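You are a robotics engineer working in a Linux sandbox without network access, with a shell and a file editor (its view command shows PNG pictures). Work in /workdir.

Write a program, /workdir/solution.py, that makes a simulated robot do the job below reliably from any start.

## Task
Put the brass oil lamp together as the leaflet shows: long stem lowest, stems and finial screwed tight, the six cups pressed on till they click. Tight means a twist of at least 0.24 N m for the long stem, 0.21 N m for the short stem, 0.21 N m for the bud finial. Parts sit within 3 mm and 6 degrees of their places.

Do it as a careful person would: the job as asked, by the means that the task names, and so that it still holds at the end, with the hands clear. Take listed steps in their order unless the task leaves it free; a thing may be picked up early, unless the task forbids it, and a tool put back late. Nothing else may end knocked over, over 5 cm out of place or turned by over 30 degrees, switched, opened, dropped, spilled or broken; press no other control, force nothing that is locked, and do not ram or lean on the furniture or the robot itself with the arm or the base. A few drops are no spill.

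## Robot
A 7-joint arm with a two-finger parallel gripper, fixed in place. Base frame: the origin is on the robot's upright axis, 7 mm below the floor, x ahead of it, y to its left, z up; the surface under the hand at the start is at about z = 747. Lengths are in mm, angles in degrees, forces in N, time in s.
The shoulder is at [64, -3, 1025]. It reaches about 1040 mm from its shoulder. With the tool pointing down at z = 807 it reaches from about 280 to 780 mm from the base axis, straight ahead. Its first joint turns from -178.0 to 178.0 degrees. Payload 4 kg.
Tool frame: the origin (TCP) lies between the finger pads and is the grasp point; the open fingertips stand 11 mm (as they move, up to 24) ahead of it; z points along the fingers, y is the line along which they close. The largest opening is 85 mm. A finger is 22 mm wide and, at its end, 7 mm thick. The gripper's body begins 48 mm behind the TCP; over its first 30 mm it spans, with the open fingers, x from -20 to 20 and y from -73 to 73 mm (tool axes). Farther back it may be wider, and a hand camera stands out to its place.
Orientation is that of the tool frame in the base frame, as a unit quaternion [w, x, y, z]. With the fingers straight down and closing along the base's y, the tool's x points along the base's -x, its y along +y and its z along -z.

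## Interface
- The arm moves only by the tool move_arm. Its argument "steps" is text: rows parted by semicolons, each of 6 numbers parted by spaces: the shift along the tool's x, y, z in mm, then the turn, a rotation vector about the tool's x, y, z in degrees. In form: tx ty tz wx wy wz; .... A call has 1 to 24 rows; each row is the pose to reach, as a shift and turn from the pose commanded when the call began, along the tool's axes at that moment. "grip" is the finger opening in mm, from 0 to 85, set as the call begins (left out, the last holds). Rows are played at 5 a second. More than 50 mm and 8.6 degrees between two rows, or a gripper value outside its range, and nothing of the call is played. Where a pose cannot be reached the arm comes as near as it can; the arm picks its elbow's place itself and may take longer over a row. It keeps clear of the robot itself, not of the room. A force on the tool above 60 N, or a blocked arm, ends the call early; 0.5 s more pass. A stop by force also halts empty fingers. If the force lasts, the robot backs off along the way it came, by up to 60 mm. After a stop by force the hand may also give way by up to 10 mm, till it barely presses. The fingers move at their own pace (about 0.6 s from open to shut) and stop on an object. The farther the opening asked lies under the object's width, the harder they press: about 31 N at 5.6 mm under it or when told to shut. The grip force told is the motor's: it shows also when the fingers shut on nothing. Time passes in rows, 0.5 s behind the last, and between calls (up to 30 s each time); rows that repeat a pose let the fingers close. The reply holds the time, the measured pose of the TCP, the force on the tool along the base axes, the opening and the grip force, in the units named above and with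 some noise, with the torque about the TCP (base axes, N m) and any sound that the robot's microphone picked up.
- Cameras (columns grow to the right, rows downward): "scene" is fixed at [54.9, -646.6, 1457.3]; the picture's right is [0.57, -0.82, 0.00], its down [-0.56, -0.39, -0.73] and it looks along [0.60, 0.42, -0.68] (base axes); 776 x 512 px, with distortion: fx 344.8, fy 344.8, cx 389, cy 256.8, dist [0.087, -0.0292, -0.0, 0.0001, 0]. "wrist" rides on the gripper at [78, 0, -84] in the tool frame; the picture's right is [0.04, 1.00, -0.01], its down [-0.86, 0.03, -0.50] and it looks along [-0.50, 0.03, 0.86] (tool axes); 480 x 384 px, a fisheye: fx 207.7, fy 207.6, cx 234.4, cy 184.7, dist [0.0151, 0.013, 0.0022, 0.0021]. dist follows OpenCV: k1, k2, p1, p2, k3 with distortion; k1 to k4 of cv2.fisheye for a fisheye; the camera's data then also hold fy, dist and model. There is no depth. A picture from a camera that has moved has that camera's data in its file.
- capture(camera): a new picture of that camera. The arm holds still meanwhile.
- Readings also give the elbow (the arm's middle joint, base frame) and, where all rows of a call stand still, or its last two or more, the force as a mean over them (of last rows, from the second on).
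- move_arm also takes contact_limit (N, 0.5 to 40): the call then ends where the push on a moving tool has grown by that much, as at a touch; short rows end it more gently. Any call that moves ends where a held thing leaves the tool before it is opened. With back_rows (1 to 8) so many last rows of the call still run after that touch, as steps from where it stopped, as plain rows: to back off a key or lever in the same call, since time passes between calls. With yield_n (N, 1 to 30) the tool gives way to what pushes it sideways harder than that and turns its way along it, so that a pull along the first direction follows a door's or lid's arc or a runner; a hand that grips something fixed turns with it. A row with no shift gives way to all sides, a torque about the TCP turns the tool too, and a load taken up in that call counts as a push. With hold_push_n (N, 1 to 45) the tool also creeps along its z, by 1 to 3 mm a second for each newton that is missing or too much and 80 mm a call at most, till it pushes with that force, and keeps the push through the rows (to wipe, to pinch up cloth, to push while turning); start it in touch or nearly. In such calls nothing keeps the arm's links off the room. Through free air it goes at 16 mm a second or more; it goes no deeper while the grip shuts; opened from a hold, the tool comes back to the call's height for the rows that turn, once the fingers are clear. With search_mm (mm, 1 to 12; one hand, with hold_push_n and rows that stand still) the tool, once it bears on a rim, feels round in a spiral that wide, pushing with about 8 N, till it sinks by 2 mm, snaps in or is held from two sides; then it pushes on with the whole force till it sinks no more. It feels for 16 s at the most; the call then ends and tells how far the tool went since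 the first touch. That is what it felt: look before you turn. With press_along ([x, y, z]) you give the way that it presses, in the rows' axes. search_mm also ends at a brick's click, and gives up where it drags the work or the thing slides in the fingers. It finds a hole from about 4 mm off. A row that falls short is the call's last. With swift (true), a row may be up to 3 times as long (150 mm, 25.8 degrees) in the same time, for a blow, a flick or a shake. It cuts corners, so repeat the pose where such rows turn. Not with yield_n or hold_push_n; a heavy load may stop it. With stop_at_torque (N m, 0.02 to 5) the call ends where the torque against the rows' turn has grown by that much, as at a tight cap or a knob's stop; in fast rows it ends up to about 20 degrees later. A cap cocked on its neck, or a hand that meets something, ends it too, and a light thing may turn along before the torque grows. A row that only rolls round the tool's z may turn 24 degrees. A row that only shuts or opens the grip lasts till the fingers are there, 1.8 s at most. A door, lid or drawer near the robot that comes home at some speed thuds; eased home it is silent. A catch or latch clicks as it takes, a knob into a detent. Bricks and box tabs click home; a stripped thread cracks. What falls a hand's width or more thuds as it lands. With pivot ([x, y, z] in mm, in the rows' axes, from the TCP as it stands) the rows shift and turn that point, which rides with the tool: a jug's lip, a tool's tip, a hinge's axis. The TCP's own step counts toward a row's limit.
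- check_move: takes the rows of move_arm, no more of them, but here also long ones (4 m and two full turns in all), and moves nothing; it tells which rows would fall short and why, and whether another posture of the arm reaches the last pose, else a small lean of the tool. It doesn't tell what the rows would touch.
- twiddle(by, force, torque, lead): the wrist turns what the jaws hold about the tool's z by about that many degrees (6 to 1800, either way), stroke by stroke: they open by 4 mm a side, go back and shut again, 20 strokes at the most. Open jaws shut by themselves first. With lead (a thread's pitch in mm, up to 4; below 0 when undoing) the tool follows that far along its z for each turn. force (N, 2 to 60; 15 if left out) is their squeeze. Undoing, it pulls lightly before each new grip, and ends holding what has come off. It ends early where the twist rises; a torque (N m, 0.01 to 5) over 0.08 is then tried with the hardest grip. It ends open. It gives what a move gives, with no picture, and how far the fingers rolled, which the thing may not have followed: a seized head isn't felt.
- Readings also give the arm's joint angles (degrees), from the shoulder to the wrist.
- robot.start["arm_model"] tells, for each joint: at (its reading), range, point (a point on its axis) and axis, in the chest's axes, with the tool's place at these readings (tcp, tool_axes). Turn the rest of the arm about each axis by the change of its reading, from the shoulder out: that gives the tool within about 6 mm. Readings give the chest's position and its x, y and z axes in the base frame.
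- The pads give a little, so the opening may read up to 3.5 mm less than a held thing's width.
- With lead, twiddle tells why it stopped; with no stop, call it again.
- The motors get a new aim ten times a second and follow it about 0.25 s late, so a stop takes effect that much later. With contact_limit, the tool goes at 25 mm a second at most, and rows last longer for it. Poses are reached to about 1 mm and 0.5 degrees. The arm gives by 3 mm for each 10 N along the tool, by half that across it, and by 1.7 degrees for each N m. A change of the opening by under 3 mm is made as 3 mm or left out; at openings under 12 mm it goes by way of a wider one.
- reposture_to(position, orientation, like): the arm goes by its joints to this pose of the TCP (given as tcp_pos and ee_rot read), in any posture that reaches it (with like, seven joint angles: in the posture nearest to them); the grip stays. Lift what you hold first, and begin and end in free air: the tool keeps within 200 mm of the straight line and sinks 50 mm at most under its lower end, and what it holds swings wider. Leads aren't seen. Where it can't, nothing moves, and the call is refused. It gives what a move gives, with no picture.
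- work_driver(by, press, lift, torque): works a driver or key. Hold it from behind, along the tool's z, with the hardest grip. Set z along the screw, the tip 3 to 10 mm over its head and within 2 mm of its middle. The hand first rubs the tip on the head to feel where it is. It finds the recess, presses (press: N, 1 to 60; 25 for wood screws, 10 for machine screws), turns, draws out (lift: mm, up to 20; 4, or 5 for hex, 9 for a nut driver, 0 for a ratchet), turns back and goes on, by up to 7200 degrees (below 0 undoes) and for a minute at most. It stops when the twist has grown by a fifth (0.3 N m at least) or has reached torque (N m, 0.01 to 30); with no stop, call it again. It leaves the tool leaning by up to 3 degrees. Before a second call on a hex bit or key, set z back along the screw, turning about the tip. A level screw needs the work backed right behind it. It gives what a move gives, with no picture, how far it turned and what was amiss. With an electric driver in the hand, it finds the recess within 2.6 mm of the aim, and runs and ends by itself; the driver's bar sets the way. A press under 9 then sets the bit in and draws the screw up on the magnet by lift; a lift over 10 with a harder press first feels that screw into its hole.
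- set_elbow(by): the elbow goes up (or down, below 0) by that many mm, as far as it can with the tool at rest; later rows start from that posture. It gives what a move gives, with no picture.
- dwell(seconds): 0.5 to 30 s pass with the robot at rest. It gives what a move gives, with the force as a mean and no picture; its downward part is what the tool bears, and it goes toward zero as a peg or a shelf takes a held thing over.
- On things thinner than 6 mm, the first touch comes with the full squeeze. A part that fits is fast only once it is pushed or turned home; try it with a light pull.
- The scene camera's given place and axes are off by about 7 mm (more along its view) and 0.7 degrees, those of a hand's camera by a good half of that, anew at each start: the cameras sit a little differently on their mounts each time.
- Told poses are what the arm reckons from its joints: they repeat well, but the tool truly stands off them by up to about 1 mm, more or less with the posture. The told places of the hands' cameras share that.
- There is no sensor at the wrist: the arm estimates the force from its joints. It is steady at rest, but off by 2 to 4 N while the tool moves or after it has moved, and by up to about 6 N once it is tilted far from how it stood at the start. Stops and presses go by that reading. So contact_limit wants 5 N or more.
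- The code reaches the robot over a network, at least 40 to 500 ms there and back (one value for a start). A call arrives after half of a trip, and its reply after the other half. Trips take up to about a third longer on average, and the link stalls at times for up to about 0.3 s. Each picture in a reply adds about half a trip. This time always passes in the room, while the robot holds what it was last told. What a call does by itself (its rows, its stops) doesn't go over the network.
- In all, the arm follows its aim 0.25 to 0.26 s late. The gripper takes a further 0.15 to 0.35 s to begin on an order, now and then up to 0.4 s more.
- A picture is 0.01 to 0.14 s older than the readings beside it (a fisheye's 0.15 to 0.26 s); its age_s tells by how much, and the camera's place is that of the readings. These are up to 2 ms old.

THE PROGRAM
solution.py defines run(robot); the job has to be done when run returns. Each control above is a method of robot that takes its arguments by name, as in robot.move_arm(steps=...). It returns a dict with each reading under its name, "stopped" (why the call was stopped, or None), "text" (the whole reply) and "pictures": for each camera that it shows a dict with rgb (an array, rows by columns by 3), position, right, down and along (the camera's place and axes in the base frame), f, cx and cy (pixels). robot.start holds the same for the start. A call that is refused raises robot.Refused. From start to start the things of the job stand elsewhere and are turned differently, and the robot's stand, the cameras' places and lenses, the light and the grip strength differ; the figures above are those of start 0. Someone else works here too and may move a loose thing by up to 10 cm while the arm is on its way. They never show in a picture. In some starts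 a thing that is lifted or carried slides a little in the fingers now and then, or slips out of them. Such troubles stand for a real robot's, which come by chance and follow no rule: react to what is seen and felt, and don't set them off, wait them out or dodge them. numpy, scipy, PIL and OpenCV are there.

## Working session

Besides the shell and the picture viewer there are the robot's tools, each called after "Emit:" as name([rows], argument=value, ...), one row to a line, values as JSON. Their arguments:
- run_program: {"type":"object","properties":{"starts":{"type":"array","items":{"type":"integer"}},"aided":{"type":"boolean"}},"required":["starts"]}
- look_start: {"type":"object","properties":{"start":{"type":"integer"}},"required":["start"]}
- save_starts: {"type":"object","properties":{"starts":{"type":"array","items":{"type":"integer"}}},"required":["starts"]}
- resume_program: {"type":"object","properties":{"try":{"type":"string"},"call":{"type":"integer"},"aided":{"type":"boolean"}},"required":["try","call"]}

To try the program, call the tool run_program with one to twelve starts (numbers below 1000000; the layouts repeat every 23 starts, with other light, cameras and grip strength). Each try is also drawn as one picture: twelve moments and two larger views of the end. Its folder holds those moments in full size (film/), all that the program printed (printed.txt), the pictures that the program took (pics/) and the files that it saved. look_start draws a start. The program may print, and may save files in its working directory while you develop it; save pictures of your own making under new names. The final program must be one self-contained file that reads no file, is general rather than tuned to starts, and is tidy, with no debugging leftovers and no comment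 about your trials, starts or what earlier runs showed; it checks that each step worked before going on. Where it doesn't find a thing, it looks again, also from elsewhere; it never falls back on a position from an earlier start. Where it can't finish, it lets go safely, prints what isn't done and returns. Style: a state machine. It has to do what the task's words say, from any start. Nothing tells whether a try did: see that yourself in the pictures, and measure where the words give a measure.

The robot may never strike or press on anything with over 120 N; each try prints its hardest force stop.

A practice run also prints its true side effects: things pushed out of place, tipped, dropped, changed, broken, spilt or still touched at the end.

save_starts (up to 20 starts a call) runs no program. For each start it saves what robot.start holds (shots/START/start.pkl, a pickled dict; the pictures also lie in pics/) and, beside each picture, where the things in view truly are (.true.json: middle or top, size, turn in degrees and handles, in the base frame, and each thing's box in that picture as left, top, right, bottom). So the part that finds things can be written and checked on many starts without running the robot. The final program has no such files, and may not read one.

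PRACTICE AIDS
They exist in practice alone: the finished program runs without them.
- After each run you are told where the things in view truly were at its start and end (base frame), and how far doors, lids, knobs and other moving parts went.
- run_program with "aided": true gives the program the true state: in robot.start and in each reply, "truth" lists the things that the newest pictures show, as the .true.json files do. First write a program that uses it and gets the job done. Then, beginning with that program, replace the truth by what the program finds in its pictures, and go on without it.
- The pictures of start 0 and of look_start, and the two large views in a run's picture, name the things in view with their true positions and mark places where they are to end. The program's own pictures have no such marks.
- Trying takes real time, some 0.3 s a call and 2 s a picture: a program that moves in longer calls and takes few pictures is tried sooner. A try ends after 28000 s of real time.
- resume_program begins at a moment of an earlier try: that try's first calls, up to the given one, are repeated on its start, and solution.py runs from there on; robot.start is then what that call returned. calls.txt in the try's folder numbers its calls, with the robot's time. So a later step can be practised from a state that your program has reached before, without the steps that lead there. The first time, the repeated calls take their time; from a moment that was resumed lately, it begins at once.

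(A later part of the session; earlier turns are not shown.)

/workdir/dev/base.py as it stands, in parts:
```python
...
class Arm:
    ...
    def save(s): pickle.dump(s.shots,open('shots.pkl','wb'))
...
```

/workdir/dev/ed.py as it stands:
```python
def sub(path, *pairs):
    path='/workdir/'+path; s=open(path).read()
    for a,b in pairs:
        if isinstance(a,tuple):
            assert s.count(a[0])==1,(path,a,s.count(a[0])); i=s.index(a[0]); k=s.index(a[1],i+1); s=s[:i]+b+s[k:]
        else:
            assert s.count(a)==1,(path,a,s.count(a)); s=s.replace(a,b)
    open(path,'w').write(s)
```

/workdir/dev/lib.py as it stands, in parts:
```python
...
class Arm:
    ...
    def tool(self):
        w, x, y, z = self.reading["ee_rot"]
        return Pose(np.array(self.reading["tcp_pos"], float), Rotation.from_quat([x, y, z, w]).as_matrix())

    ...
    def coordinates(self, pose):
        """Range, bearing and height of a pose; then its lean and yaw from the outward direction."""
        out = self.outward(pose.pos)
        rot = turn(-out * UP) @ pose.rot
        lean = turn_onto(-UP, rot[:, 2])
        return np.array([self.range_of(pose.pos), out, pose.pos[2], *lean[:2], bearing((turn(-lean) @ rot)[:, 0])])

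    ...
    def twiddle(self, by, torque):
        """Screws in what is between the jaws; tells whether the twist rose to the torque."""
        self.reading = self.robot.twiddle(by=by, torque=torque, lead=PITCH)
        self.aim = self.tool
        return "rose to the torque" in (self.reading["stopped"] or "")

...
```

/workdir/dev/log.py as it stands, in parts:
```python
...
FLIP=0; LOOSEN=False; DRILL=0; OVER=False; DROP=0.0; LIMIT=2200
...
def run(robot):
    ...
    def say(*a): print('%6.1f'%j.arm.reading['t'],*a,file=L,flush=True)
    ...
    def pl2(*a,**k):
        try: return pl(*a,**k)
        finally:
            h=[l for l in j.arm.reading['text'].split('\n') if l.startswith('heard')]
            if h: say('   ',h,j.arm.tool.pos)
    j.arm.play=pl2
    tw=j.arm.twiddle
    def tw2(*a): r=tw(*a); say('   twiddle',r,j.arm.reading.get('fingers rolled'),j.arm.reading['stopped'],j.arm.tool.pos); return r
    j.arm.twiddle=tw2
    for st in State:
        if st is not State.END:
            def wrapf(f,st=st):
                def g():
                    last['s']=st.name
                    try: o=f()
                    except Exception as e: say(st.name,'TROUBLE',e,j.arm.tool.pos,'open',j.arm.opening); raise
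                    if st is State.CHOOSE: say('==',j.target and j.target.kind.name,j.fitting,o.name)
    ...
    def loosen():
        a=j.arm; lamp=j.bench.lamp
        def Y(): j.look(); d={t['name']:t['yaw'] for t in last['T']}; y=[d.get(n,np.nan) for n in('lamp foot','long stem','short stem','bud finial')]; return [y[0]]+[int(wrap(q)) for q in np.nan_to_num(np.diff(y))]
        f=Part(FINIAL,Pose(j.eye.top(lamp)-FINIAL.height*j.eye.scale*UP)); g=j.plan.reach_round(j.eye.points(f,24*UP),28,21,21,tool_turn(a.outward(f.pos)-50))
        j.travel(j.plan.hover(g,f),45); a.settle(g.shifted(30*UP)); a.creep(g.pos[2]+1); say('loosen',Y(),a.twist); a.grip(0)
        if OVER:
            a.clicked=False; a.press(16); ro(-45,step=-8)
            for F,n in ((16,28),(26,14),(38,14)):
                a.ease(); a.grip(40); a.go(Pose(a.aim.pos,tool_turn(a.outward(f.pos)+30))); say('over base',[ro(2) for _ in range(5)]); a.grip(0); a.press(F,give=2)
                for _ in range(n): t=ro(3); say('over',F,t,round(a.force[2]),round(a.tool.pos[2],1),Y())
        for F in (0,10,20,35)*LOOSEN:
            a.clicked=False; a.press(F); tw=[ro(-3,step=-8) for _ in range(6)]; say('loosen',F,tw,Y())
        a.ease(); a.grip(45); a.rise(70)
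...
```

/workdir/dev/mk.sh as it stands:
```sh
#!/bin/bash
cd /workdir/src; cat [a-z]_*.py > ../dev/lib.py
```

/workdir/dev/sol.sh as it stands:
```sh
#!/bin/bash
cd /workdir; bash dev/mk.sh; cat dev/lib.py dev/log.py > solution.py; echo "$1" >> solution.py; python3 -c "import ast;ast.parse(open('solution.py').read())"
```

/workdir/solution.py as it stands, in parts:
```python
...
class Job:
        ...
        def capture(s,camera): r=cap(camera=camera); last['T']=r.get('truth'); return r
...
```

```bash
cd /workdir && grep -E "TROUBLE|unwound" runs/036_start70/log.txt | cut -c1-170; N=$(grep -n "== bud finial" runs/036_start70/log.txt | head -1 | cut -d: -f1); sed -n "$N,\$p" runs/036_start70/log.txt | grep -v roll | head -75 | cut -c1-200
```

```text
 113.4 FLIPPED TROUBLE [30.6, 39.8, -27.5, 75.5, 18.5, 69.2, -123.6]
 321.4 FLIPPED TROUBLE [56.4, 33.7, 0.2, 115.0, -0.6, 1.0, 0.9]
 382.6 FLIPPED TROUBLE [48.1, 40.9, -1.3, 93.3, 1.1, 16.0, 0.5]
 562.9 FLIPPED TROUBLE [-0.6, 45.4, -62.7, 61.6, 39.5, 92.5, 84.6]
1003.8 PICK TROUBLE stopped in row 3: the held thing left the tool; the commanded pose is now the measured one [601.  173.5 801. ] open 29.7
1029.9 FLIPPED TROUBLE [-2.7, 39.7, -46.3, 53.4, -151.9, -96.1, 110.5]
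1033.8 UNWIND TROUBLE from [ 574.4   17.6 1048.7   -0.2    0.1    0.2] [-0.5, 45.3, -49.5, 50.1, -147.0, -95.7, 162.4]
1051.8    unwound [-20.7, 9.0, -44.2, 95.4, 44.2, 10.3, -39.9]
1104.8 FLIPPED TROUBLE [15.3, 46.9, 0.1, 76.1, 0.0, 57.1, -0.1]
1108.6 ALIGN TROUBLE the lamp is no longer in its place [ 543.   228.5 1062.8] open 0.0
1157.2 FLIPPED TROUBLE [10.6, 53.4, 0.4, 70.5, 6.9, 87.8, 12.2]
1174.0 ALIGN TROUBLE the lamp is no longer in its place [ 454.4  210.4 1063.2] open 40.9
1207.7 FLIPPED TROUBLE [37.7, 27.1, 58.0, 82.3, 145.7, -57.4, -154.4]
1224.8 UNWIND TROUBLE from [648.9  17.1 811.    0.2  -0.   -0. ] [38.7, 69.1, 63.9, 55.7, 121.9, -82.1, -153.1]
1239.3    unwound [-23.7, 9.6, -47.3, 95.4, 47.1, 10.7, -41.9]
1297.0 FLIPPED TROUBLE [18.8, 48.4, -32.9, 52.9, -155.8, -83.5, 129.6]
1302.6 UNWIND TROUBLE from [405.2  15.9 810.3  -0.1  -0.1  -0.2] [-20.0, 47.2, -56.1, 111.7, -128.0, -50.9, 131.6]
1320.9    unwound [-22.9, 9.2, -45.0, 95.6, 48.4, 10.4, -44.0]
1396.9 ALIGN TROUBLE stopped in row 8: the held thing left the tool; the commanded pose is now the measured one [ 601.1   49.1 1005.5] open 0.0
1436.2 FLIPPED TROUBLE [16.4, 25.9, -11.8, 64.8, 5.0, 89.4, 58.8]
1472.3 ALIGN TROUBLE stopped in row 10: the held thing left the tool; the commanded pose is now the measured one [564.9 108.  984.5] open 12.2
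1501.8 FLIPPED TROUBLE [73.6, 26.0, 92.4, 92.9, 154.0, -88.7, -148.3]
1557.3 FLIPPED TROUBLE [-29.6, 31.3, -71.2, 79.4, -150.2, -89.8, 152.2]
1562.7 UNWIND TROUBLE from [516.    9.4 917.4  18.2  -5.5  47.2] [-26.5, 95.2, -133.4, 87.9, -90.4, -115.5, 175.6]
1578.6    unwound [-30.3, 9.4, -46.0, 95.0, 43.6, 11.0, -38.7]
1664.1 FLIPPED TROUBLE [-3.4, 67.7, 1.1, 30.3, -1.2, 81.7, 0.3]
 580.8 == bud finial True PICK
 584.2    follow #44 bud finial True moved [-0.   0.6  0. ] sup 0.89 err(tool) [ 1.4 -1.  -0.9] tilt 0
 588.4    lower False [462.7 558.4 768. ] above -0.5 [2.5 0.2 0.2]
 591.5 PICK [688.8  54.1 793.2  -0.1  -0.1   0.1] open 29.0 j3,7 [-4.5, 4.4, -1.6]
 595.3    follow #46 lamp True moved [0.5 0.5 0. ] sup 0.95 err(tool) [-1.  -0.8 -1. ] tilt 0 yaw err [-0.4]
 595.3    hold #46 True err(tool) [-0.3 -1.1 -1.6] tilt 0 
 600.6 ALIGN [519.5  35.5 994.4   0.    0.1   1.9] open 28.7 j3,7 [-0.1, 0.0, 2.2]
 603.1    lower True [482.7 301.5 979.7] above 15.2 [0.  0.3 0.7]
 607.8    press [-0.1  0.   0. ] aim [-0.6 -0.5 -6. ] F [ 0.7 -0.3  8.7] False
 612.9 INSERT [518.3  35.4 979.4  -0.2  -0.1 -77.7] open 28.3 j3,7 [18.0, -9.6, -69.9]
 679.8    twiddle False 800.0 None [481.9 300.2 977.1]
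 743.9    twiddle False 800.0 None [481.4 299.9 975.1]
 789.1    twiddle False 222.0 the grip shut on nothing [481.1 302.4 971.1]
 797.6    press [-2.9 -0.1 -8.5] aim [ -2.6  -1.1 -14.1] F [-4.8  1.  10.9] False
 812.7    twiddle False 0.0 the jaws are shut, and hold nothing [481.  302.6 962.7]
 820.3    press [-0.4  0.  -1.3] aim [-1.8 -0.2 -9.2] F [-2.   2.1 14. ] False
 835.3    twiddle False 0.0 the jaws are shut, and hold nothing [481.7 304.7 962.3]
 842.9    press [ 0.1 -0.2 -0.9] aim [-0.8 -1.  -9.4] F [ 0.4  1.5 13.9] False
 858.1    twiddle False 0.0 the jaws are shut, and hold nothing [481.4 306.3 962.2]
 865.7    press [ 0.1  0.1 -0.9] aim [ 0.  -0.7 -8.7] F [ 0.9 -0.5 13.1] False
 920.1    twiddle False 60.0 the grip shut on nothing [482.5 304.4 972. ]
 927.3    press [ -0.8  -0.6 -10.3] aim [ -1.1  -1.2 -10.8] F [0.1 0.9 0.9] False
 942.0    twiddle False 0.0 the jaws are shut, and hold nothing [481.5 303.4 962.5]
 949.4    press [-0.4 -0.6 -9.9] aim [ -0.6  -1.2 -10.2] F [ 1.4 -0.3 -0.9] False
 964.2    twiddle False 0.0 the jaws are shut, and hold nothing [480.5 302.5 952.9]
 971.6    press [ -1.   -1.3 -10.4] aim [ -1.1  -1.6 -10.5] F [ 1.4 -2.9  0.7] False
 984.3 SCREW [ 517.3   36.1  943.9   -0.4    0.1 -110. ] open 0.0 j3,7 [74.3, -47.1, -73.1]
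 993.7    follow #47 lamp False moved [0. 0. 0.] sup 0.04 err(tool) [-23.5 -30.3  -1.2] tilt 0 yaw err [4.6]
 993.7 LET_GO [ 478.7   35.6 1048.3   -0.3   -0.    -0.3] open 10.8 j3,7 [5.3, -2.0, 1.6]
 993.7 == oil cup True PICK
 997.8    follow #48 oil cup True moved [ 0.  -0.2  0. ] sup 0.82 err(tool) [ 0.8 -0.7 -0.2] tilt 0
1000.4    lower False [600.7 173.4 776.5] above 0.3 [ 2.6 -1.5  0.8]
1003.8 PICK TROUBLE stopped in row 3: the held thing left the tool; the commanded pose is now the measured one [601.  173.5 801. ] open 29.7
1007.2 RECOVER [568.4  17.8 810.7   0.1  -0.   -0.3] open 10.8 j3,7 [9.2, -8.6, 6.1]
1029.9 FLIPPED TROUBLE [-2.7, 39.7, -46.3, 53.4, -151.9, -96.1, 110.5]
1033.8 UNWIND TROUBLE from [ 574.4   17.6 1048.7   -0.2    0.1    0.2] [-0.5, 45.3, -49.5, 50.1, -147.0, -95.7, 162.4]
1051.8    unwound [-20.7, 9.0, -44.2, 95.4, 44.2, 10.3, -39.9]
1060.8    follow #53 oil cup True moved [-0.   0.7  0. ] sup 0.98 err(tool) [ 0.7 -0.8 -0.2] tilt 0
1060.8    follow #53 oil cup True moved [-0.3 -0.1  0. ] sup 0.92 err(tool) [ 0.1 -0.2 -0.2] tilt 0
1060.8    follow #53 oil cup True moved [0.4 1.  0. ] sup 0.99 err(tool) [ 0.7 -0.8 -0.2] tilt 0
1060.8 SURVEY [ 424.1   17.6 1048.2   -0.    -0.1   -0.1] open 85.0 j3,7 [-23.6, 7.3, -7.1]
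1060.8    missing [] lying [('oil cup', 63, array([608.4, 179.5, 758.6]))] truly [('oil cup', 62, [607.0, 178.0, 757.0])] #54
1060.8 == oil cup False PICK
1067.5    follow #54 oil cup True moved [-0.1 -0.6  0. ] sup 0.95 err(tool) [ 1.2  1.5 -1.1] tilt 62
1071.6    lower False [612.7 165.1 771.7] above -0.7 [3.8 1.  0. ]
1074.9 PICK [576.6  16.6 797.6  29.9   0.3  90.4] open 40.9 j3,7 [-46.5, 13.8, 92.5]
1078.8    hold #56 True err(tool) [ 2.1 -0.2 -1. ] tilt 0 
1082.8    lower True [614.1 154.  774.4] above 13.8 [-1.2 -2.7 -0.5]
1085.5 SET_DOWN [574.6  15.5 810.9 -20.4  25.9  38.2] open 52.5 j3,7 [-8.8, 24.0, 28.5]
1085.5 == oil cup True PICK
1088.2    follow #57 oil cup True moved [-1. -0.  0.] sup 0.67 err(tool) [ 0.5 -1.9 -0.2] tilt 0
1090.9    lower False [608.6 150.4 775.9] above -0.3 [ 2.8 -1.1  0.7]
1093.5 PICK [569.8  15.2 801.   -0.2   0.   -0.2] open 39.9 j3,7 [-10.3, 10.1, -7.4]
1104.8 FLIPPED TROUBLE [15.3, 46.9, 0.1, 76.1, 0.0, 57.1, -0.1]
1108.6    follow #59 lamp False moved [0. 0. 0.] sup 0.02 err(tool) [ 32.2 -20.8  -1.1] tilt 0 yaw err [4.6]
1108.6 ALIGN TROUBLE the lamp is no longer in its place [ 543.   228.5 1062.8] open 0.0
1111.8 RECOVER [ 533.6   25.3 1073.6    0.1   -0.2  104.6] open 10.8 j3,7 [-29.9, 16.2, 94.1]
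1123.5    follow #63 oil cup True moved [-0.1 -0.1  0. ] sup 0.99 err(tool) [ 0.7 -0.7 -0.2] tilt 0
1123.5 SURVEY [ 389.4   25.3 1048.8   -0.1   -0.2    0.1] open 85.0 j3,7 [-10.3, 2.3, -2.1]
1123.5    missing [] lying [('oil cup', 63, array([491.3,  29.3, 758.5]))] truly [('oil cup', 62, [490.0, 28.0, 757.0])] #64
1123.5 == oil cup False PICK
1130.7    follow #64 oil cup True moved [-0.3 -0.9  0. ] sup 0.96 err(tool) [ 0.7 -1.2 -1.3] tilt 62
1134.9    lower False [486.8  43.2 771.9] above -0.4 [ 1.8 -2.5  0. ]
1138.2 PICK [429.7   5.7 797.6 -29.5  -5.5 -79.3] open 40.9 j3,7 [24.5, 23.3, -117.4]
1142.7    hold #66 True err(tool) [ 2.2 -0.6 -1.3] tilt 0 
1157.2 FLIPPED TROUBLE [10.6, 53.4, 0.4, 70.5, 6.9, 87.8, 12.2]
1160.7    lower True [495.2  42.3 774.2] above 13.4 [ 3.1 -1.1  0.2]
1163.2 SET_DOWN [437.    5.6 810.6 -10.1  31.3  19.2] open 50.8 j3,7 [0.3, 6.8, 11.9]
1163.2 == oil cup True PICK
1165.7    follow #67 oil cup True moved [-0.2 -0.5  0. ] sup 0.85 err(tool) [ 0.8 -0.2 -0.2] tilt 0
1168.4    lower False [421.1  97.7 776.1] above -0.1 [ 0.9 -2.4  1.5]
1171.2 PICK [374.4  15.1 801.6   0.3   0.3  -0.1] open 40.9 j3,7 [-1.8, 1.4, -1.2]
1174.0    follow #69 lamp False moved [0. 0. 0.] sup 0.02 err(tool) [  0.3 -38.4  -1. ] tilt 0 yaw err [4.6]
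1174.0 ALIGN TROUBLE the lamp is no longer in its place [ 454.4  210.4 1063.2] open 40.9
1179.0    lower False [ 454.2  210.9 1098.1] above -0.1 [ 1.7 -1.4 -2.1]
```

```bash
cd /workdir && ls runs/036_start70/film; awk '$2>735 && $2<815' runs/036_start70/calls.txt | head -20; awk '$1>740 && $1<815' runs/036_start70/log.txt | cut -c1-160 | head -40; grep -h "twiddle" runs/0[12]*/log.txt runs/03*/log.txt | sed 's/.*twiddle \(True\|False\) [-0-9.]* //; s/\[.*//' | sed 's/[0-9.]\+/N/g' | sort | uniq -c
```

```text
00_0s.png
01_38s.png
02_84s.png
03_113s.png
04_164s.png
05_331s.png
06_515s.png
07_789s.png
08_1080s.png
09_1266s.png
10_1479s.png
11_1699s.png
275 743.9 s twiddle
276 789.1 s twiddle
277 790.8 s move_arm
278 791.6 s move_arm
279 792.3 s move_arm
280 793.0 s move_arm
281 793.8 s move_arm
282 794.7 s move_arm
283 795.7 s move_arm
284 796.6 s move_arm
285 797.6 s move_arm
286 798.3 s move_arm
287 799.1 s move_arm
288 799.8 s move_arm
289 800.6 s move_arm
290 801.3 s move_arm
291 802.1 s move_arm
292 802.9 s move_arm
293 803.6 s move_arm
294 804.4 s move_arm
 743.9    twiddle False 800.0 None [481.4 299.9 975.1]
 789.1    twiddle False 222.0 the grip shut on nothing [481.1 302.4 971.1]
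 791.6    roll (3,) 0.16
 792.3    roll (3,) 0.04
 793.0    roll (3,) 0.14
 793.8    roll (3,) 0.11
 797.6    press [-2.9 -0.1 -8.5] aim [ -2.6  -1.1 -14.1] F [-4.8  1.  10.9] False
 798.3    roll (3,) 0.19
 799.1    roll (3,) 0.06
 799.8    roll (3,) 0.25
 800.6    roll (3,) 0.15
 801.3    roll (3,) 0.18
 802.1    roll (3,) 0.19
 802.9    roll (3,) 0.17
 803.6    roll (3,) 0.13
 804.4    roll (3,) 0.09
 805.1    roll (3,) 0.13
 805.9    roll (3,) 0.17
 806.6    roll (3,) 0.16
 807.4    roll (3,) 0.04
 808.2    roll (3,) 0.1
 808.9    roll (3,) -0.02
 809.9    roll (3,) 0.1
 812.7    twiddle False 0.0 the jaws are shut, and hold nothing [481.  302.6 962.7]
    117 None 
      1 the arm has no room for the strokes 
      2 the grip shut on nothing 
     11 the jaws are shut, and hold nothing 
     79 the twist at the wrist rose to the torque asked for 
```

View /workdir/runs/036_start70/film.png

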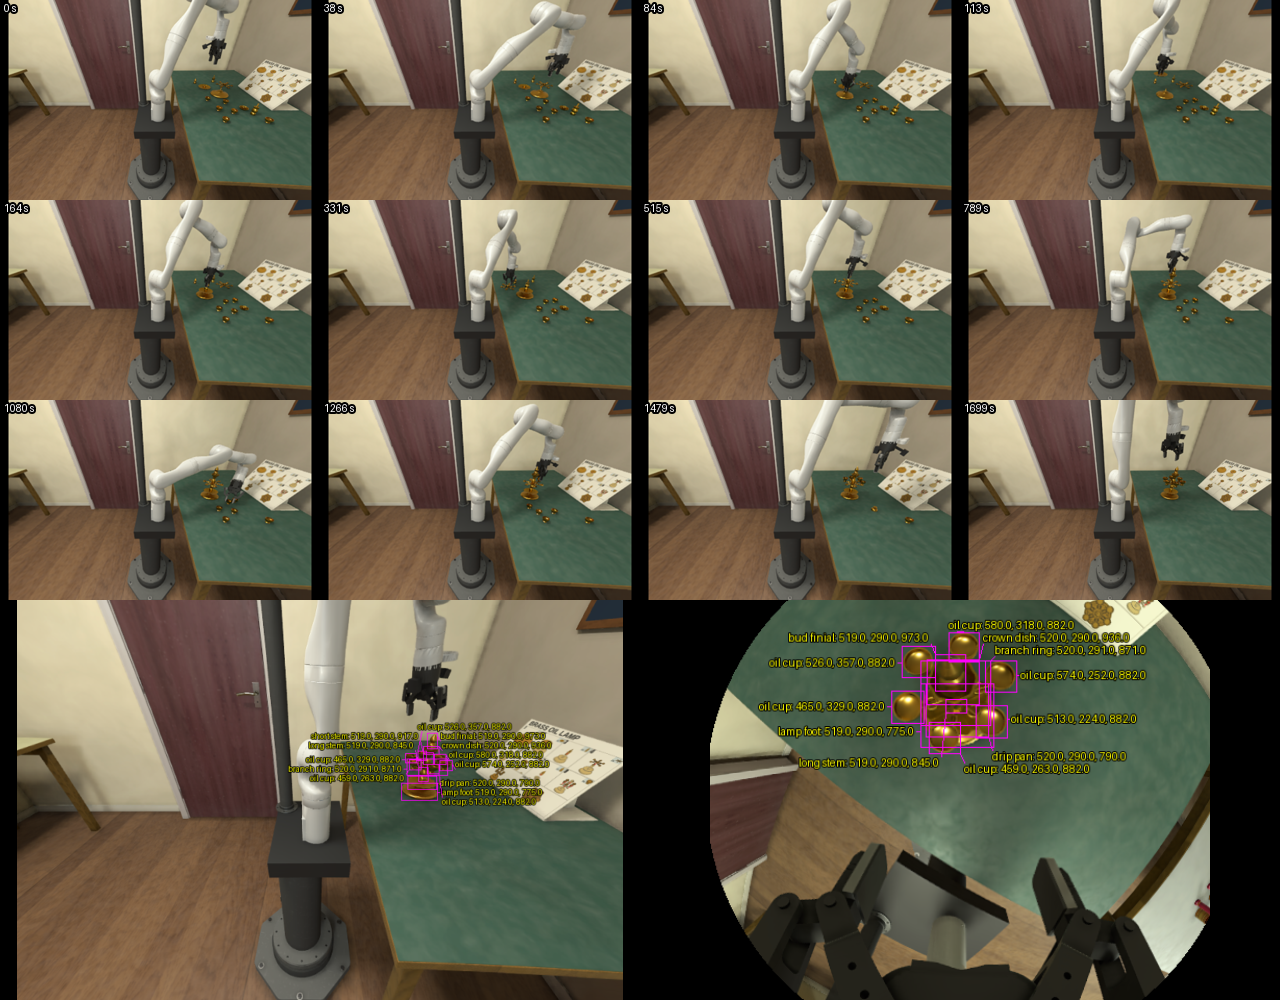

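```bash
cd /workdir && python3 -c "
from PIL import Image
im=Image.open('runs/036_start70/film/07_789s.png'); print(im.size)
w,h=im.size
a=im.crop((int(w*.5),int(h*.12),int(w*.8),int(h*.56))); a=a.resize((a.width*4,a.height*4),Image.LANCZOS); a.save('/tmp/m.png')"; grep -l "jaws are shut\|no room for the strokes" runs/*/log.txt; grep -h -B6 -A3 "no room for the strokes" runs/*/log.txt | grep -v roll | cut -c1-160
```

```text
(640, 400)
runs/020_start17/log.txt
runs/020_start6/log.txt
runs/027_start29/log.txt
runs/036_start70/log.txt
 411.5    lower True [472.  311.8 944.2] above 16.5 [-1.6 -2.5 -0.8]
 415.8    lower True [471.6 311.6 940.2] above 12.5 [ 0.8 -1.2 -0.8]
 419.8    press [0. 0. 0.] aim [-0.6 -0.7 -5. ] F [-0.6 -2.8  7.5] False
 425.3 INSERT [516.2  37.1 939.9   0.    0.2 -78. ] open 27.2 j3,7 [16.2, -70.0]
 492.6    twiddle False 800.0 None [471.1 311.3 938.8]
 531.5    twiddle False 126.0 the arm has no room for the strokes [470.8 311.7 938.3]
 538.9    press [0. 0. 0.] aim [-0.8 -0.4 -7.1] F [ 2.7  0.7 13.8] False
```

View /tmp/m.png

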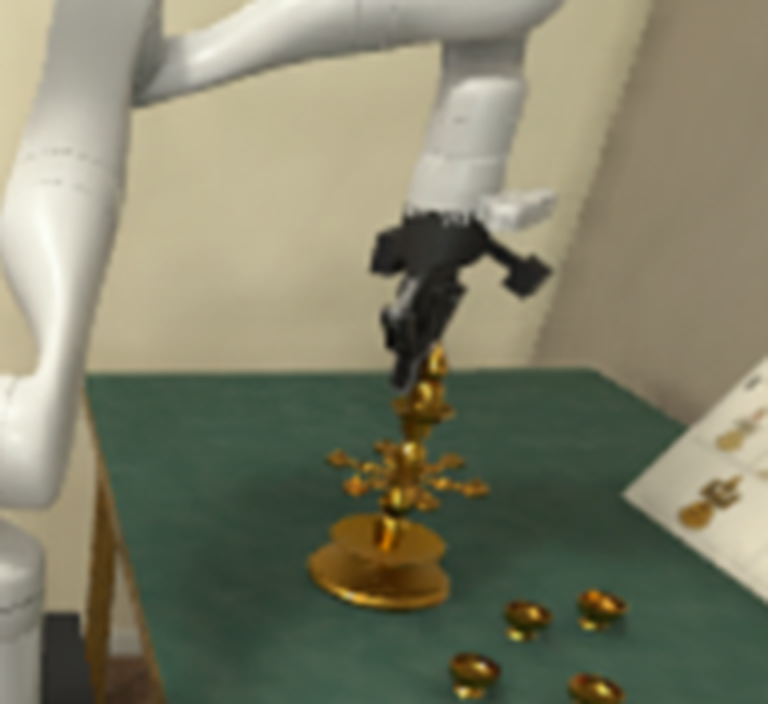

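```bash
cd /workdir && grep -h -B4 -A2 "jaws are shut" runs/027_start29/log.txt | grep -v roll | cut -c1-160; python3 - <<'E'
import re,glob
for r in sorted(glob.glob('runs/02[6-9]*')+glob.glob('runs/03[0-6]*')):
    try: L=open(r+'/log.txt').read().split('\n')
    except: continue
    cur=None; pt=0
    for l in L:
        if not l.strip(): continue
        try: t=float(l.split()[0])
        except: continue
        if '==' in l: name=l.split('==')[1].split()[0]
        if 'twiddle' in l:
            m=re.search(r'twiddle (\w+) ([-\d.]+) (.*) \[(.*)\]',l)
            cur=(cur or [r[5:],name])+[f"{m.group(1)[0]}{m.group(2)}/{t-pt:.0f}s"]
        if cur and 'follow' in l and 'lamp' in l:
            print(*cur,re.search(r'lamp (\w+ moved \[.*?\])',l).group(1)); cur=None
        pt=t
E
```

```text
026_start26 long F800.0/70s T195.0/30s True moved [-1.8  0.   0. ]
026_start26 short F800.0/71s T220.0/29s True moved [-0.3 -0.2  0. ]
026_start26 bud F800.0/70s F560.0/47s F200.0/20s F400.0/35s T41.0/15s True moved [-0.   0.5  0. ]
026_start29 long F800.0/72s T300.0/41s T348.0/51s T341.0/60s True moved [-17.6  -6.3   0. ]
026_start29 short F800.0/70s T261.0/31s True moved [-1.2  0.5  0. ]
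026_start30 long F800.0/72s T41.0/16s True moved [ 2.  -0.8  0. ]
026_start30 short F800.0/70s T31.0/14s True moved [ 0.2 -0.3  0. ]
026_start30 bud F800.0/71s F560.0/48s F200.0/20s T364.0/43s True moved [ 0.3 -0.4 -0. ]
026_start33 long F800.0/70s T364.0/43s True moved [-0.7  1.2  0. ]
026_start33 short F800.0/69s T365.0/42s True moved [0.3 0.5 0. ]
026_start33 bud F800.0/72s F560.0/49s F200.0/20s F400.0/33s T198.0/28s True moved [-0.3  0.7  0. ]
026_start43 long F800.0/71s T390.0/43s True moved [-1.  -0.5  0. ]
026_start43 short F800.0/69s T415.0/43s True moved [-0.7  0.3  0. ]
026_start8 long F800.0/71s T31.0/14s True moved [-0.2 -1.   0. ]
026_start8 short F800.0/69s T31.0/14s True moved [-0.2  0.4  0. ]
027_start29 long F800.0/67s T262.0/32s True moved [-0.1  1.4  0. ]
027_start29 short F800.0/67s F126.0/39s T279.0/39s True moved [-0.9 -0.4  0. ]
027_start29 bud F800.0/67s F800.0/63s T645.0/69s True moved [-0.7  1.2  0. ]
027_start33 long F800.0/66s T365.0/43s True moved [-0.4  0.1  0. ]
027_start33 short F800.0/66s T365.0/42s True moved [0.6 0.1 0. ]
027_start33 bud F800.0/67s F800.0/64s T619.0/69s True moved [0.1 0.2 0. ]
027_start43 long F800.0/67s T416.0/46s True moved [-0.3  0.1  0. ]
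027_start43 short F800.0/66s F422.0/34s T0.0/12s True moved [-0.6 -0.3  0. ]
027_start43 bud F800.0/67s F800.0/65s F750.0/62s T143.0/28s True moved [-0.2 -0.2  0. ]
028_start46 long F800.0/72s T127.0/27s True moved [-0.9 -0.4  0. ]
028_start46 short F772.0/67s T130.0/27s True moved [-0.3 -0.3  0. ]
028_start46 bud F800.0/68s F800.0/63s F360.0/34s T297.0/42s True moved [ 0.  -0.1  0. ]
028_start47 long F800.0/67s T230.0/31s True moved [ 0.  -0.1  0. ]
028_start47 short F800.0/66s T236.0/28s True moved [ 0.5 -0.4  0. ]
028_start47 bud F800.0/68s F800.0/63s F360.0/32s T1.0/13s True moved [ 0.4 -0.6 -0. ]
028_start48 long F800.0/67s T133.0/27s True moved [-2.   1.7  0. ]
028_start48 short F800.0/66s T133.0/26s True moved [-0.4 -0.5  0. ]
028_start48 bud F800.0/66s F800.0/64s F360.0/34s T180.0/28s True moved [0.2 0.2 0. ]
028_start50 long F800.0/68s T67.0/15s True moved [-3.5  3.6  0. ]
028_start50 short F800.0/67s T67.0/14s True moved [-1.9 -0.8  0. ]
028_start50 bud F800.0/69s F525.0/73s F360.0/43s T188.0/29s True moved [-0.1 -0.5  0. ]
028_start51 long F800.0/67s T354.0/44s True moved [-0.2 -0.3  0. ]
028_start51 short F800.0/66s T339.0/42s True moved [ 0.5 -0.3  0. ]
028_start51 bud F800.0/68s F800.0/65s T172.0/28s True moved [-0.6  0.2  0. ]
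028_start55 long F800.0/68s T100.0/18s True moved [-0.9  0.1  0. ]
028_start55 short F566.0/51s T332.0/40s True moved [-0.2 -0.5  0. ]
028_start55 bud F800.0/66s F479.0/46s F360.0/33s T143.0/26s T2.0/13s True moved [0.  0.3 0. ]
029_start33 long F800.0/67s T365.0/42s True moved [-0.5 -0.   0. ]
029_start33 short F800.0/66s T391.0/43s True moved [-1.1 -1.8  0. ]
029_start33 bud F800.0/68s F800.0/64s T609.0/66s T0.0/12s True moved [-0.4  0.1  0. ]
029_start55 long F800.0/66s T132.0/26s True moved [-1.9 -0.8  0. ]
029_start55 short F579.0/51s T327.0/40s True moved [-0.5 -0.1  0. ]
029_start55 bud F800.0/66s F611.0/48s F360.0/33s T2.0/13s True moved [0.3 0.4 0. ]
032_start57 long F800.0/66s T331.0/41s True moved [ 0.2 -0.4  0. ]
032_start57 short F800.0/65s T327.0/40s True moved [-0.3 -0.7  0. ]
032_start57 bud F800.0/65s F800.0/62s T352.0/40s True moved [-0.6  0.3  0. ]
032_start58 long F800.0/67s T385.0/43s True moved [-1.6 -0.4  0. ]
032_start58 short F800.0/66s T390.0/41s True moved [-0.4  1.   0. ]
032_start58 bud F800.0/66s F800.0/64s F360.0/32s T0.0/12s True moved [ 0.3 -0.1  0. ]
032_start59 long F800.0/68s T261.0/31s True moved [0.1 0.1 0. ]
032_start59 short F800.0/67s T261.0/29s True moved [-0.2  0.2  0. ]
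032_start59 bud F800.0/66s F800.0/62s F427.0/45s T0.0/13s True moved [-0.3  0.2  0. ]
034_start62 long F800.0/68s T235.0/30s True moved [-1.1 -1.2  0. ]
034_start62 short F788.0/66s T197.0/28s True moved [-0.2 -0.2  0. ]
034_start62 bud F800.0/67s F800.0/61s F400.0/42s T200.0/29s True moved [-0.2  0.2  0. ]
034_start64 long F800.0/67s T159.0/28s True moved [ 1.6 -0.2  0. ]
034_start64 short F800.0/66s T159.0/28s True moved [ 0.3 -1.   0. ]
034_start64 bud F800.0/66s F800.0/65s F417.0/44s T113.0/26s True moved [-0.3  0.6  0. ]
034_start65 long F800.0/68s T210.0/28s True moved [-0.8  0.6  0. ]
034_start65 short F800.0/65s T184.0/28s True moved [-0.1 -0.1  0. ]
034_start65 bud F800.0/66s F800.0/62s F750.0/62s T193.0/37s True moved [ 0.2 -0.3  0. ]
034_start67 long F800.0/69s T416.0/45s True moved [-5.2 -2.3  0. ]
034_start67 short F800.0/68s T441.0/44s True moved [ 0.3 -0.2  0. ]
034_start67 bud F800.0/69s F800.0/63s F760.0/62s T143.0/27s True moved [0.1 0.2 0. ]
034_start68 long F800.0/67s T313.0/42s True moved [-0.9 -0.4  0. ]
034_start68 short F800.0/66s T330.0/40s True moved [-1.   0.4  0. ]
036_start70 long F800.0/68s T232.0/32s True moved [0.6 1.  0. ]
036_start70 short F800.0/65s T210.0/30s True moved [ 0.2 -0.4  0. ]
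036_start70 bud F800.0/67s F800.0/64s F222.0/45s F0.0/3s F0.0/3s F0.0/3s F60.0/42s F0.0/3s F0.0/3s False moved [0. 0. 0.]
```

```bash
cd /workdir && cat dev/lib.py > solution.py && cat >> solution.py <<'E'

def run(robot):
    np.set_printoptions(precision=1, suppress=True, linewidth=200)
    def st():
        r=robot.capture(camera='scene')
        print(r['t'],r['tcp_pos'],r['ee_rot'],r['joint angles'],r['opening'],[(t['name'][:4],t['centre'],t['yaw'],t['tilt']) for t in r['truth'] if t['name'] in('lamp foot','bud finial','short stem')])
    st()
    for i in range(5):
        r=robot.twiddle(by=100,torque=0.294,lead=1.0); print(r['t'],r['stopped'],r.get('fingers rolled'),r['contact_force'],r['ft_torque']); st()
E
```

```text
(no output)
```

Emit:
resume_program(try="036_start70", call=275, aided=true)

```text
start 70: the program crashed; ended at 531 s after 1 calls; force stops 0; side effects: oil tip is still touched; picture: runs/037_start70/film.png
truly, at the start (base frame, mm): lamp foot middle [614.0, 313.0, 775.0], turned -90.0 degrees; drip pan middle [529.0, 455.0, 750.0], turned -98.0 degrees; branch ring middle [747.0, 504.0, 750.0], turned -80.0 degrees; crown dish middle [697.0, 98.0, 750.0], turned -105.0 degrees; long stem middle [721.0, 36.0, 786.0], turned -127.0 degrees; short stem middle [662.0, 585.0, 778.0], turned -125.0 degrees; bud finial middle [463.0, 556.0, 769.0], turned -71.0 degrees; oil cup middle [476.0, 218.0, 755.0], turned -87.0 degrees; oil cup middle [510.0, 82.0, 755.0], turned -101.0 degrees; oil cup middle [499.0, -38.0, 755.0], turned -91.0 degrees; oil cup middle [600.0, 172.0, 755.0], turned -94.0 degrees; oil cup middle [599.0, 49.0, 755.0], turned -119.0 degrees; oil cup middle [759.0, -44.0, 755.0], turned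 -50.0 degrees
truly, at the end (base frame, mm): lamp foot middle [481.0, 299.0, 775.0], turned 170.0 degrees; drip pan middle [481.0, 299.0, 790.0], turned 156.0 degrees; branch ring middle [480.0, 298.0, 871.0], turned -80.0 degrees; crown dish middle [697.0, 98.0, 750.0], turned -105.0 degrees; long stem middle [481.0, 299.0, 845.0], turned 144.0 degrees; short stem middle [940.0, 809.0, 755.0], turned -150.0 degrees; bud finial middle [480.0, 299.0, 908.0], turned -171.0 degrees; oil cup middle [680.0, 190.0, 755.0], turned -99.0 degrees; oil cup middle [510.0, 82.0, 755.0], turned -101.0 degrees; oil cup middle [499.0, -38.0, 755.0], turned -91.0 degrees; oil cup middle [600.0, 172.0, 755.0], turned -94.0 degrees; oil cup middle [599.0, 49.0, 755.0], turned -119.0 degrees; oil cup middle [759.0, -44.0, 755.0], turned -50.0 degrees
Traceback (most recent call last):
  File "solution.py", line 1640, in run
    st()
    ~~^^
  File "solution.py", line 1639, in st
    print(r['t'],r['tcp_pos'],r['ee_rot'],r['joint angles'],r['opening'],[(t['name'][:4],t['centre'],t['yaw'],t['tilt']) for t in r['truth'] if t['name'] in('lamp foot','bud finial','short stem')])
          ~^^^^^
KeyError: 't'
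```

```bash
cd /workdir && python3 - <<'E'
exec(open('dev/ed.py').read())
sub('dev/log.py',(("    def tw2(*a):","    j.arm.twiddle=tw2"),"""    def tw2(*a):
        try: return tw(*a)
        finally: say('   twiddle',j.arm.reading.get('fingers rolled'),j.arm.reading['stopped'],j.arm.tool.pos,j.arm.coordinates(j.arm.tool)[3:],j.arm.reading['joint angles'],[(t['name'][:4],t['centre'],t['yaw'],t['tilt']) for t in cap(camera='scene').get('truth') or [] if t['name'] in('lamp foot',j.target.kind.name)] if TW else '')
"""),("FLIP=0;","TW=0; NOCUPS=0; FLIP=0;"),("    if OVER:\n        ch0","    if OVER or NOCUPS:\n        ch0"))
E
bash dev/sol.sh "TW=1; NOCUPS=1"
```

```text
(no output)
```

Emit:
run_program(starts=[70], aided=true)

```text
start 70: the program ran to its end; ended at 884 s after 499 calls; force stops 0; side effects: none; picture: runs/038_start70/film.png
truly, at the start (base frame, mm): lamp foot middle [614.0, 313.0, 775.0], turned -90.0 degrees; drip pan middle [529.0, 455.0, 750.0], turned -98.0 degrees; branch ring middle [747.0, 504.0, 750.0], turned -80.0 degrees; crown dish middle [697.0, 98.0, 750.0], turned -105.0 degrees; long stem middle [721.0, 36.0, 786.0], turned -127.0 degrees; short stem middle [662.0, 585.0, 778.0], turned -125.0 degrees; bud finial middle [463.0, 556.0, 769.0], turned -71.0 degrees; oil cup middle [476.0, 218.0, 755.0], turned -87.0 degrees; oil cup middle [510.0, 82.0, 755.0], turned -101.0 degrees; oil cup middle [499.0, -38.0, 755.0], turned -91.0 degrees; oil cup middle [600.0, 172.0, 755.0], turned -94.0 degrees; oil cup middle [599.0, 49.0, 755.0], turned -119.0 degrees; oil cup middle [759.0, -44.0, 755.0], turned -50.0 degrees
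truly, at the end (base frame, mm): lamp foot middle [511.0, 267.0, 775.0], turned -150.0 degrees; drip pan middle [512.0, 267.0, 790.0], turned -161.0 degrees; branch ring middle [512.0, 267.0, 871.0], turned -105.0 degrees; crown dish middle [511.0, 268.0, 936.0], turned -23.0 degrees; long stem middle [511.0, 267.0, 845.0], turned 180.0 degrees; short stem middle [511.0, 267.0, 917.0], turned 168.0 degrees; bud finial middle [511.0, 267.0, 977.0], turned -59.0 degrees; oil cup middle [680.0, 189.0, 755.0], turned -99.0 degrees; oil cup middle [510.0, 82.0, 755.0], turned -101.0 degrees; oil cup middle [499.0, -38.0, 755.0], turned -91.0 degrees; oil cup middle [600.0, 172.0, 755.0], turned -94.0 degrees; oil cup middle [599.0, 49.0, 755.0], turned -119.0 degrees; oil cup middle [759.0, -44.0, 755.0], turned -50.0 degrees
The long stem took a twist of 0.53 N m.
PICK: the branch ring is no longer in its place
The short stem took a twist of 0.55 N m.
ALIGN: stopped in row 5: the held thing left the tool; the commanded pose is now the measured one
Not done: the bud finial did not come tight; 6 of the cups are not on
```

```bash
cd /workdir && grep -E "twiddle|INSERT|TROUBLE|SCREW|follow.*(lamp|False)" runs/038_start70/log.txt | cut -c1-290 | tail -32
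```

```text
 129.1    follow #25 lamp True moved [-1.2  0.3  0. ] sup 1.00 err(tool) [ 0.8 -0.2 -0.1] tilt 0
 148.0 INSERT [517.4  35.4 854.9   0.3  -1.1 -78.8] open 31.8 j3,7 [15.6, -12.7, -68.2]
 215.3    twiddle 800.0 None [481.9 298.8 851.8] [ -0.4   0.6 -80.8] [43.7, 39.8, 13.8, 87.6, -10.4, 54.5, -72.4] [('lamp', [481.0, 298.0, 775.0], -90.0, 0), ('long', [481.0, 298.0, 846.0], 101.0, 0)]
 244.2    twiddle 210.0 the twist at the wrist rose to the torque asked for [480.1 298.7 850.4] [ -1.2   1.6 -55.9] [40.4, 40.1, 7.4, 86.5, -4.3, 55.3, -52.7] [('lamp', [481.0, 297.0, 775.0], -97.0, 0), ('long', [480.0, 297.0, 845.0], -112.0, 0)]
 266.1 SCREW [ 516.7   35.4  848.1    0.1   -0.4 -111.8] open 31.8 j3,7 [21.5, -17.3, -97.5]
 272.8    follow #26 lamp True moved [-0.2 -0.7  0. ] sup 0.81 err(tool) [ 0.5 -0.5 -0.1] tilt 0
 276.2    follow #27 branch ring False moved [0. 0. 0.] sup 0.02 err(tool) [ 40.7 -51.9  24.1] tilt 0
 276.2 PICK TROUBLE the branch ring is no longer in its place [740.9 500.8 800.5] open 39.9
 324.2    follow #38 lamp True moved [0.1 0.8 0. ] sup 0.85 err(tool) [ 1.3  0.7 -0.1] tilt 0
 335.8 INSERT [516.6  35.4 892.8   0.5  -0.   -2.5] open 25.5 j3,7 [-9.5, 6.0, -7.1]
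 374.7    follow #44 lamp True moved [0.1 0.  0. ] sup 0.97 err(tool) [-1.2 -0.9 -0.1] tilt 0 yaw err [0.5]
 391.4 INSERT [516.4  35.4 933.4   0.1  -0.2 -77.9] open 27.6 j3,7 [16.3, -10.0, -69.7]
 456.5    twiddle 800.0 None [481.2 298.8 931. ] [  0.5   0.2 -79.5] [43.4, 33.9, 14.1, 82.0, -9.1, 65.5, -72.0] [('lamp', [481.0, 298.0, 775.0], -127.0, 0), ('shor', [481.0, 298.0, 918.0], 67.0, 0)]
 484.6    twiddle 210.0 the twist at the wrist rose to the torque asked for [480.9 299.1 930.9] [  0.8   0.3 -68.7] [41.4, 33.8, 11.0, 81.9, -7.5, 65.4, -62.5] [('lamp', [480.0, 299.0, 775.0], -136.0, 0), ('shor', [480.0, 299.0, 918.0], -166.0, 0)]
 499.5 SCREW [ 516.9   35.3  930.9   -0.1   -0.4 -100.9] open 28.0 j3,7 [19.3, -11.7, -91.3]
 505.9    follow #45 lamp False moved [0. 0. 0.] sup 0.04 err(tool) [ 0.5 -0.3 -0.1] tilt 0 yaw err [28.5]
 517.9 ALIGN TROUBLE stopped in row 5: the held thing left the tool; the commanded pose is now the measured one [663.7 137.9 841.9] open 0.0
 543.8    follow #54 lamp True moved [1.6 0.1 0. ] sup 0.96 err(tool) [-0.9  1.7 -0.1] tilt 0 yaw err [-0.3]
 556.5 INSERT [516.5  35.3 949.1   0.2  -0.1  -2.1] open 55.3 j3,7 [-4.2, 2.2, -3.8]
 573.8    follow #57 lamp True moved [-1.2  1.2  0. ] sup 0.94 err(tool) [-1.3 -1.4 -0.1] tilt 0 yaw err [-0.3]
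 591.7 INSERT [517.6  35.4 978.3   0.   -0.3 -84. ] open 28.3 j3,7 [15.6, -8.5, -77.2]
 658.2    twiddle 800.0 None [481.9 300.  977.3] [  0.8  -0.6 -80.3] [45.6, 31.3, 18.2, 78.0, -10.7, 71.9, -71.5] [('lamp', [481.0, 300.0, 775.0], -148.0, 0), ('bud ', [481.0, 300.0, 977.0], 97.0, 0)]
 711.0    twiddle 165.0 the grip shut on nothing [478.  298.8 974.2] [  0.9  -0.4 -38.6] [71.8, 46.2, 74.1, 80.0, -45.0, 85.9, -3.1] [('lamp', [507.0, 303.0, 775.0], -149.0, 0), ('bud ', [507.0, 303.0, 976.0], -124.0, 0)]
 713.1    twiddle 0.0 the jaws are shut, and hold nothing [478.  298.8 974.2] [  0.9  -0.4 -38.6] [71.8, 46.2, 74.1, 80.0, -45.0, 85.9, -3.1] [('lamp', [507.0, 303.0, 775.0], -149.0, 0), ('bud ', [507.0, 303.0, 976.0], -124.0, 0)]
 735.7    twiddle 0.0 the jaws are shut, and hold nothing [477.8 297.1 965. ] [  0.1  -0.2 -62.9] [73.4, 49.6, 79.2, 81.3, -48.7, 87.3, -24.6] [('lamp', [507.0, 303.0, 775.0], -149.0, 0), ('bud ', [507.0, 303.0, 976.0], -124.0, 0)]
 759.4    twiddle 0.0 the jaws are shut, and hold nothing [476.1 301.  961.7] [ -0.6  -1.  -84.4] [75.1, 51.9, 83.0, 82.2, -51.5, 88.3, -44.0] [('lamp', [509.0, 299.0, 775.0], -151.0, 0), ('bud ', [509.0, 299.0, 976.0], -124.0, 0)]
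 782.2    twiddle 0.0 the jaws are shut, and hold nothing [472.7 305.1 958.1] [  -0.6   -0.4 -103.8] [75.8, 54.3, 86.0, 82.2, -54.0, 90.6, -61.8] [('lamp', [511.0, 295.0, 775.0], -152.0, 0), ('bud ', [511.0, 295.0, 976.0], -116.0, 0)]
 804.8    twiddle 0.0 the jaws are shut, and hold nothing [470.7 307.4 950. ] [  -0.3   -0.3 -121.2] [76.2, 56.4, 88.0, 82.8, -56.4, 91.9, -77.7] [('lamp', [513.0, 288.0, 775.0], -151.0, 0), ('bud ', [513.0, 288.0, 976.0], -104.0, 0)]
 827.6    twiddle 0.0 the jaws are shut, and hold nothing [470.5 308.6 941.6] [  -0.5   -0.  -137.3] [76.3, 58.6, 89.7, 83.2, -58.4, 92.9, -92.7] [('lamp', [513.0, 277.0, 775.0], -151.0, 0), ('bud ', [513.0, 277.0, 976.0], -90.0, 0)]
 850.1    twiddle 0.0 the jaws are shut, and hold nothing [469.5 310.7 933.3] [  -0.7    0.2 -149.3] [76.6, 60.0, 90.3, 83.7, -59.6, 93.1, -104.1] [('lamp', [512.0, 269.0, 775.0], -150.0, 0), ('bud ', [512.0, 269.0, 977.0], -70.0, 0)]
 871.0 SCREW [ 513.6   37.4  923.5   -0.6    0.8 -149.6] open 0.0 j3,7 [89.2, -59.7, -104.3]
 882.0    follow #58 lamp False moved [0. 0. 0.] sup 0.00 err(tool) [ -4.  -44.5  -0. ] tilt 0 yaw err [1.7]
```

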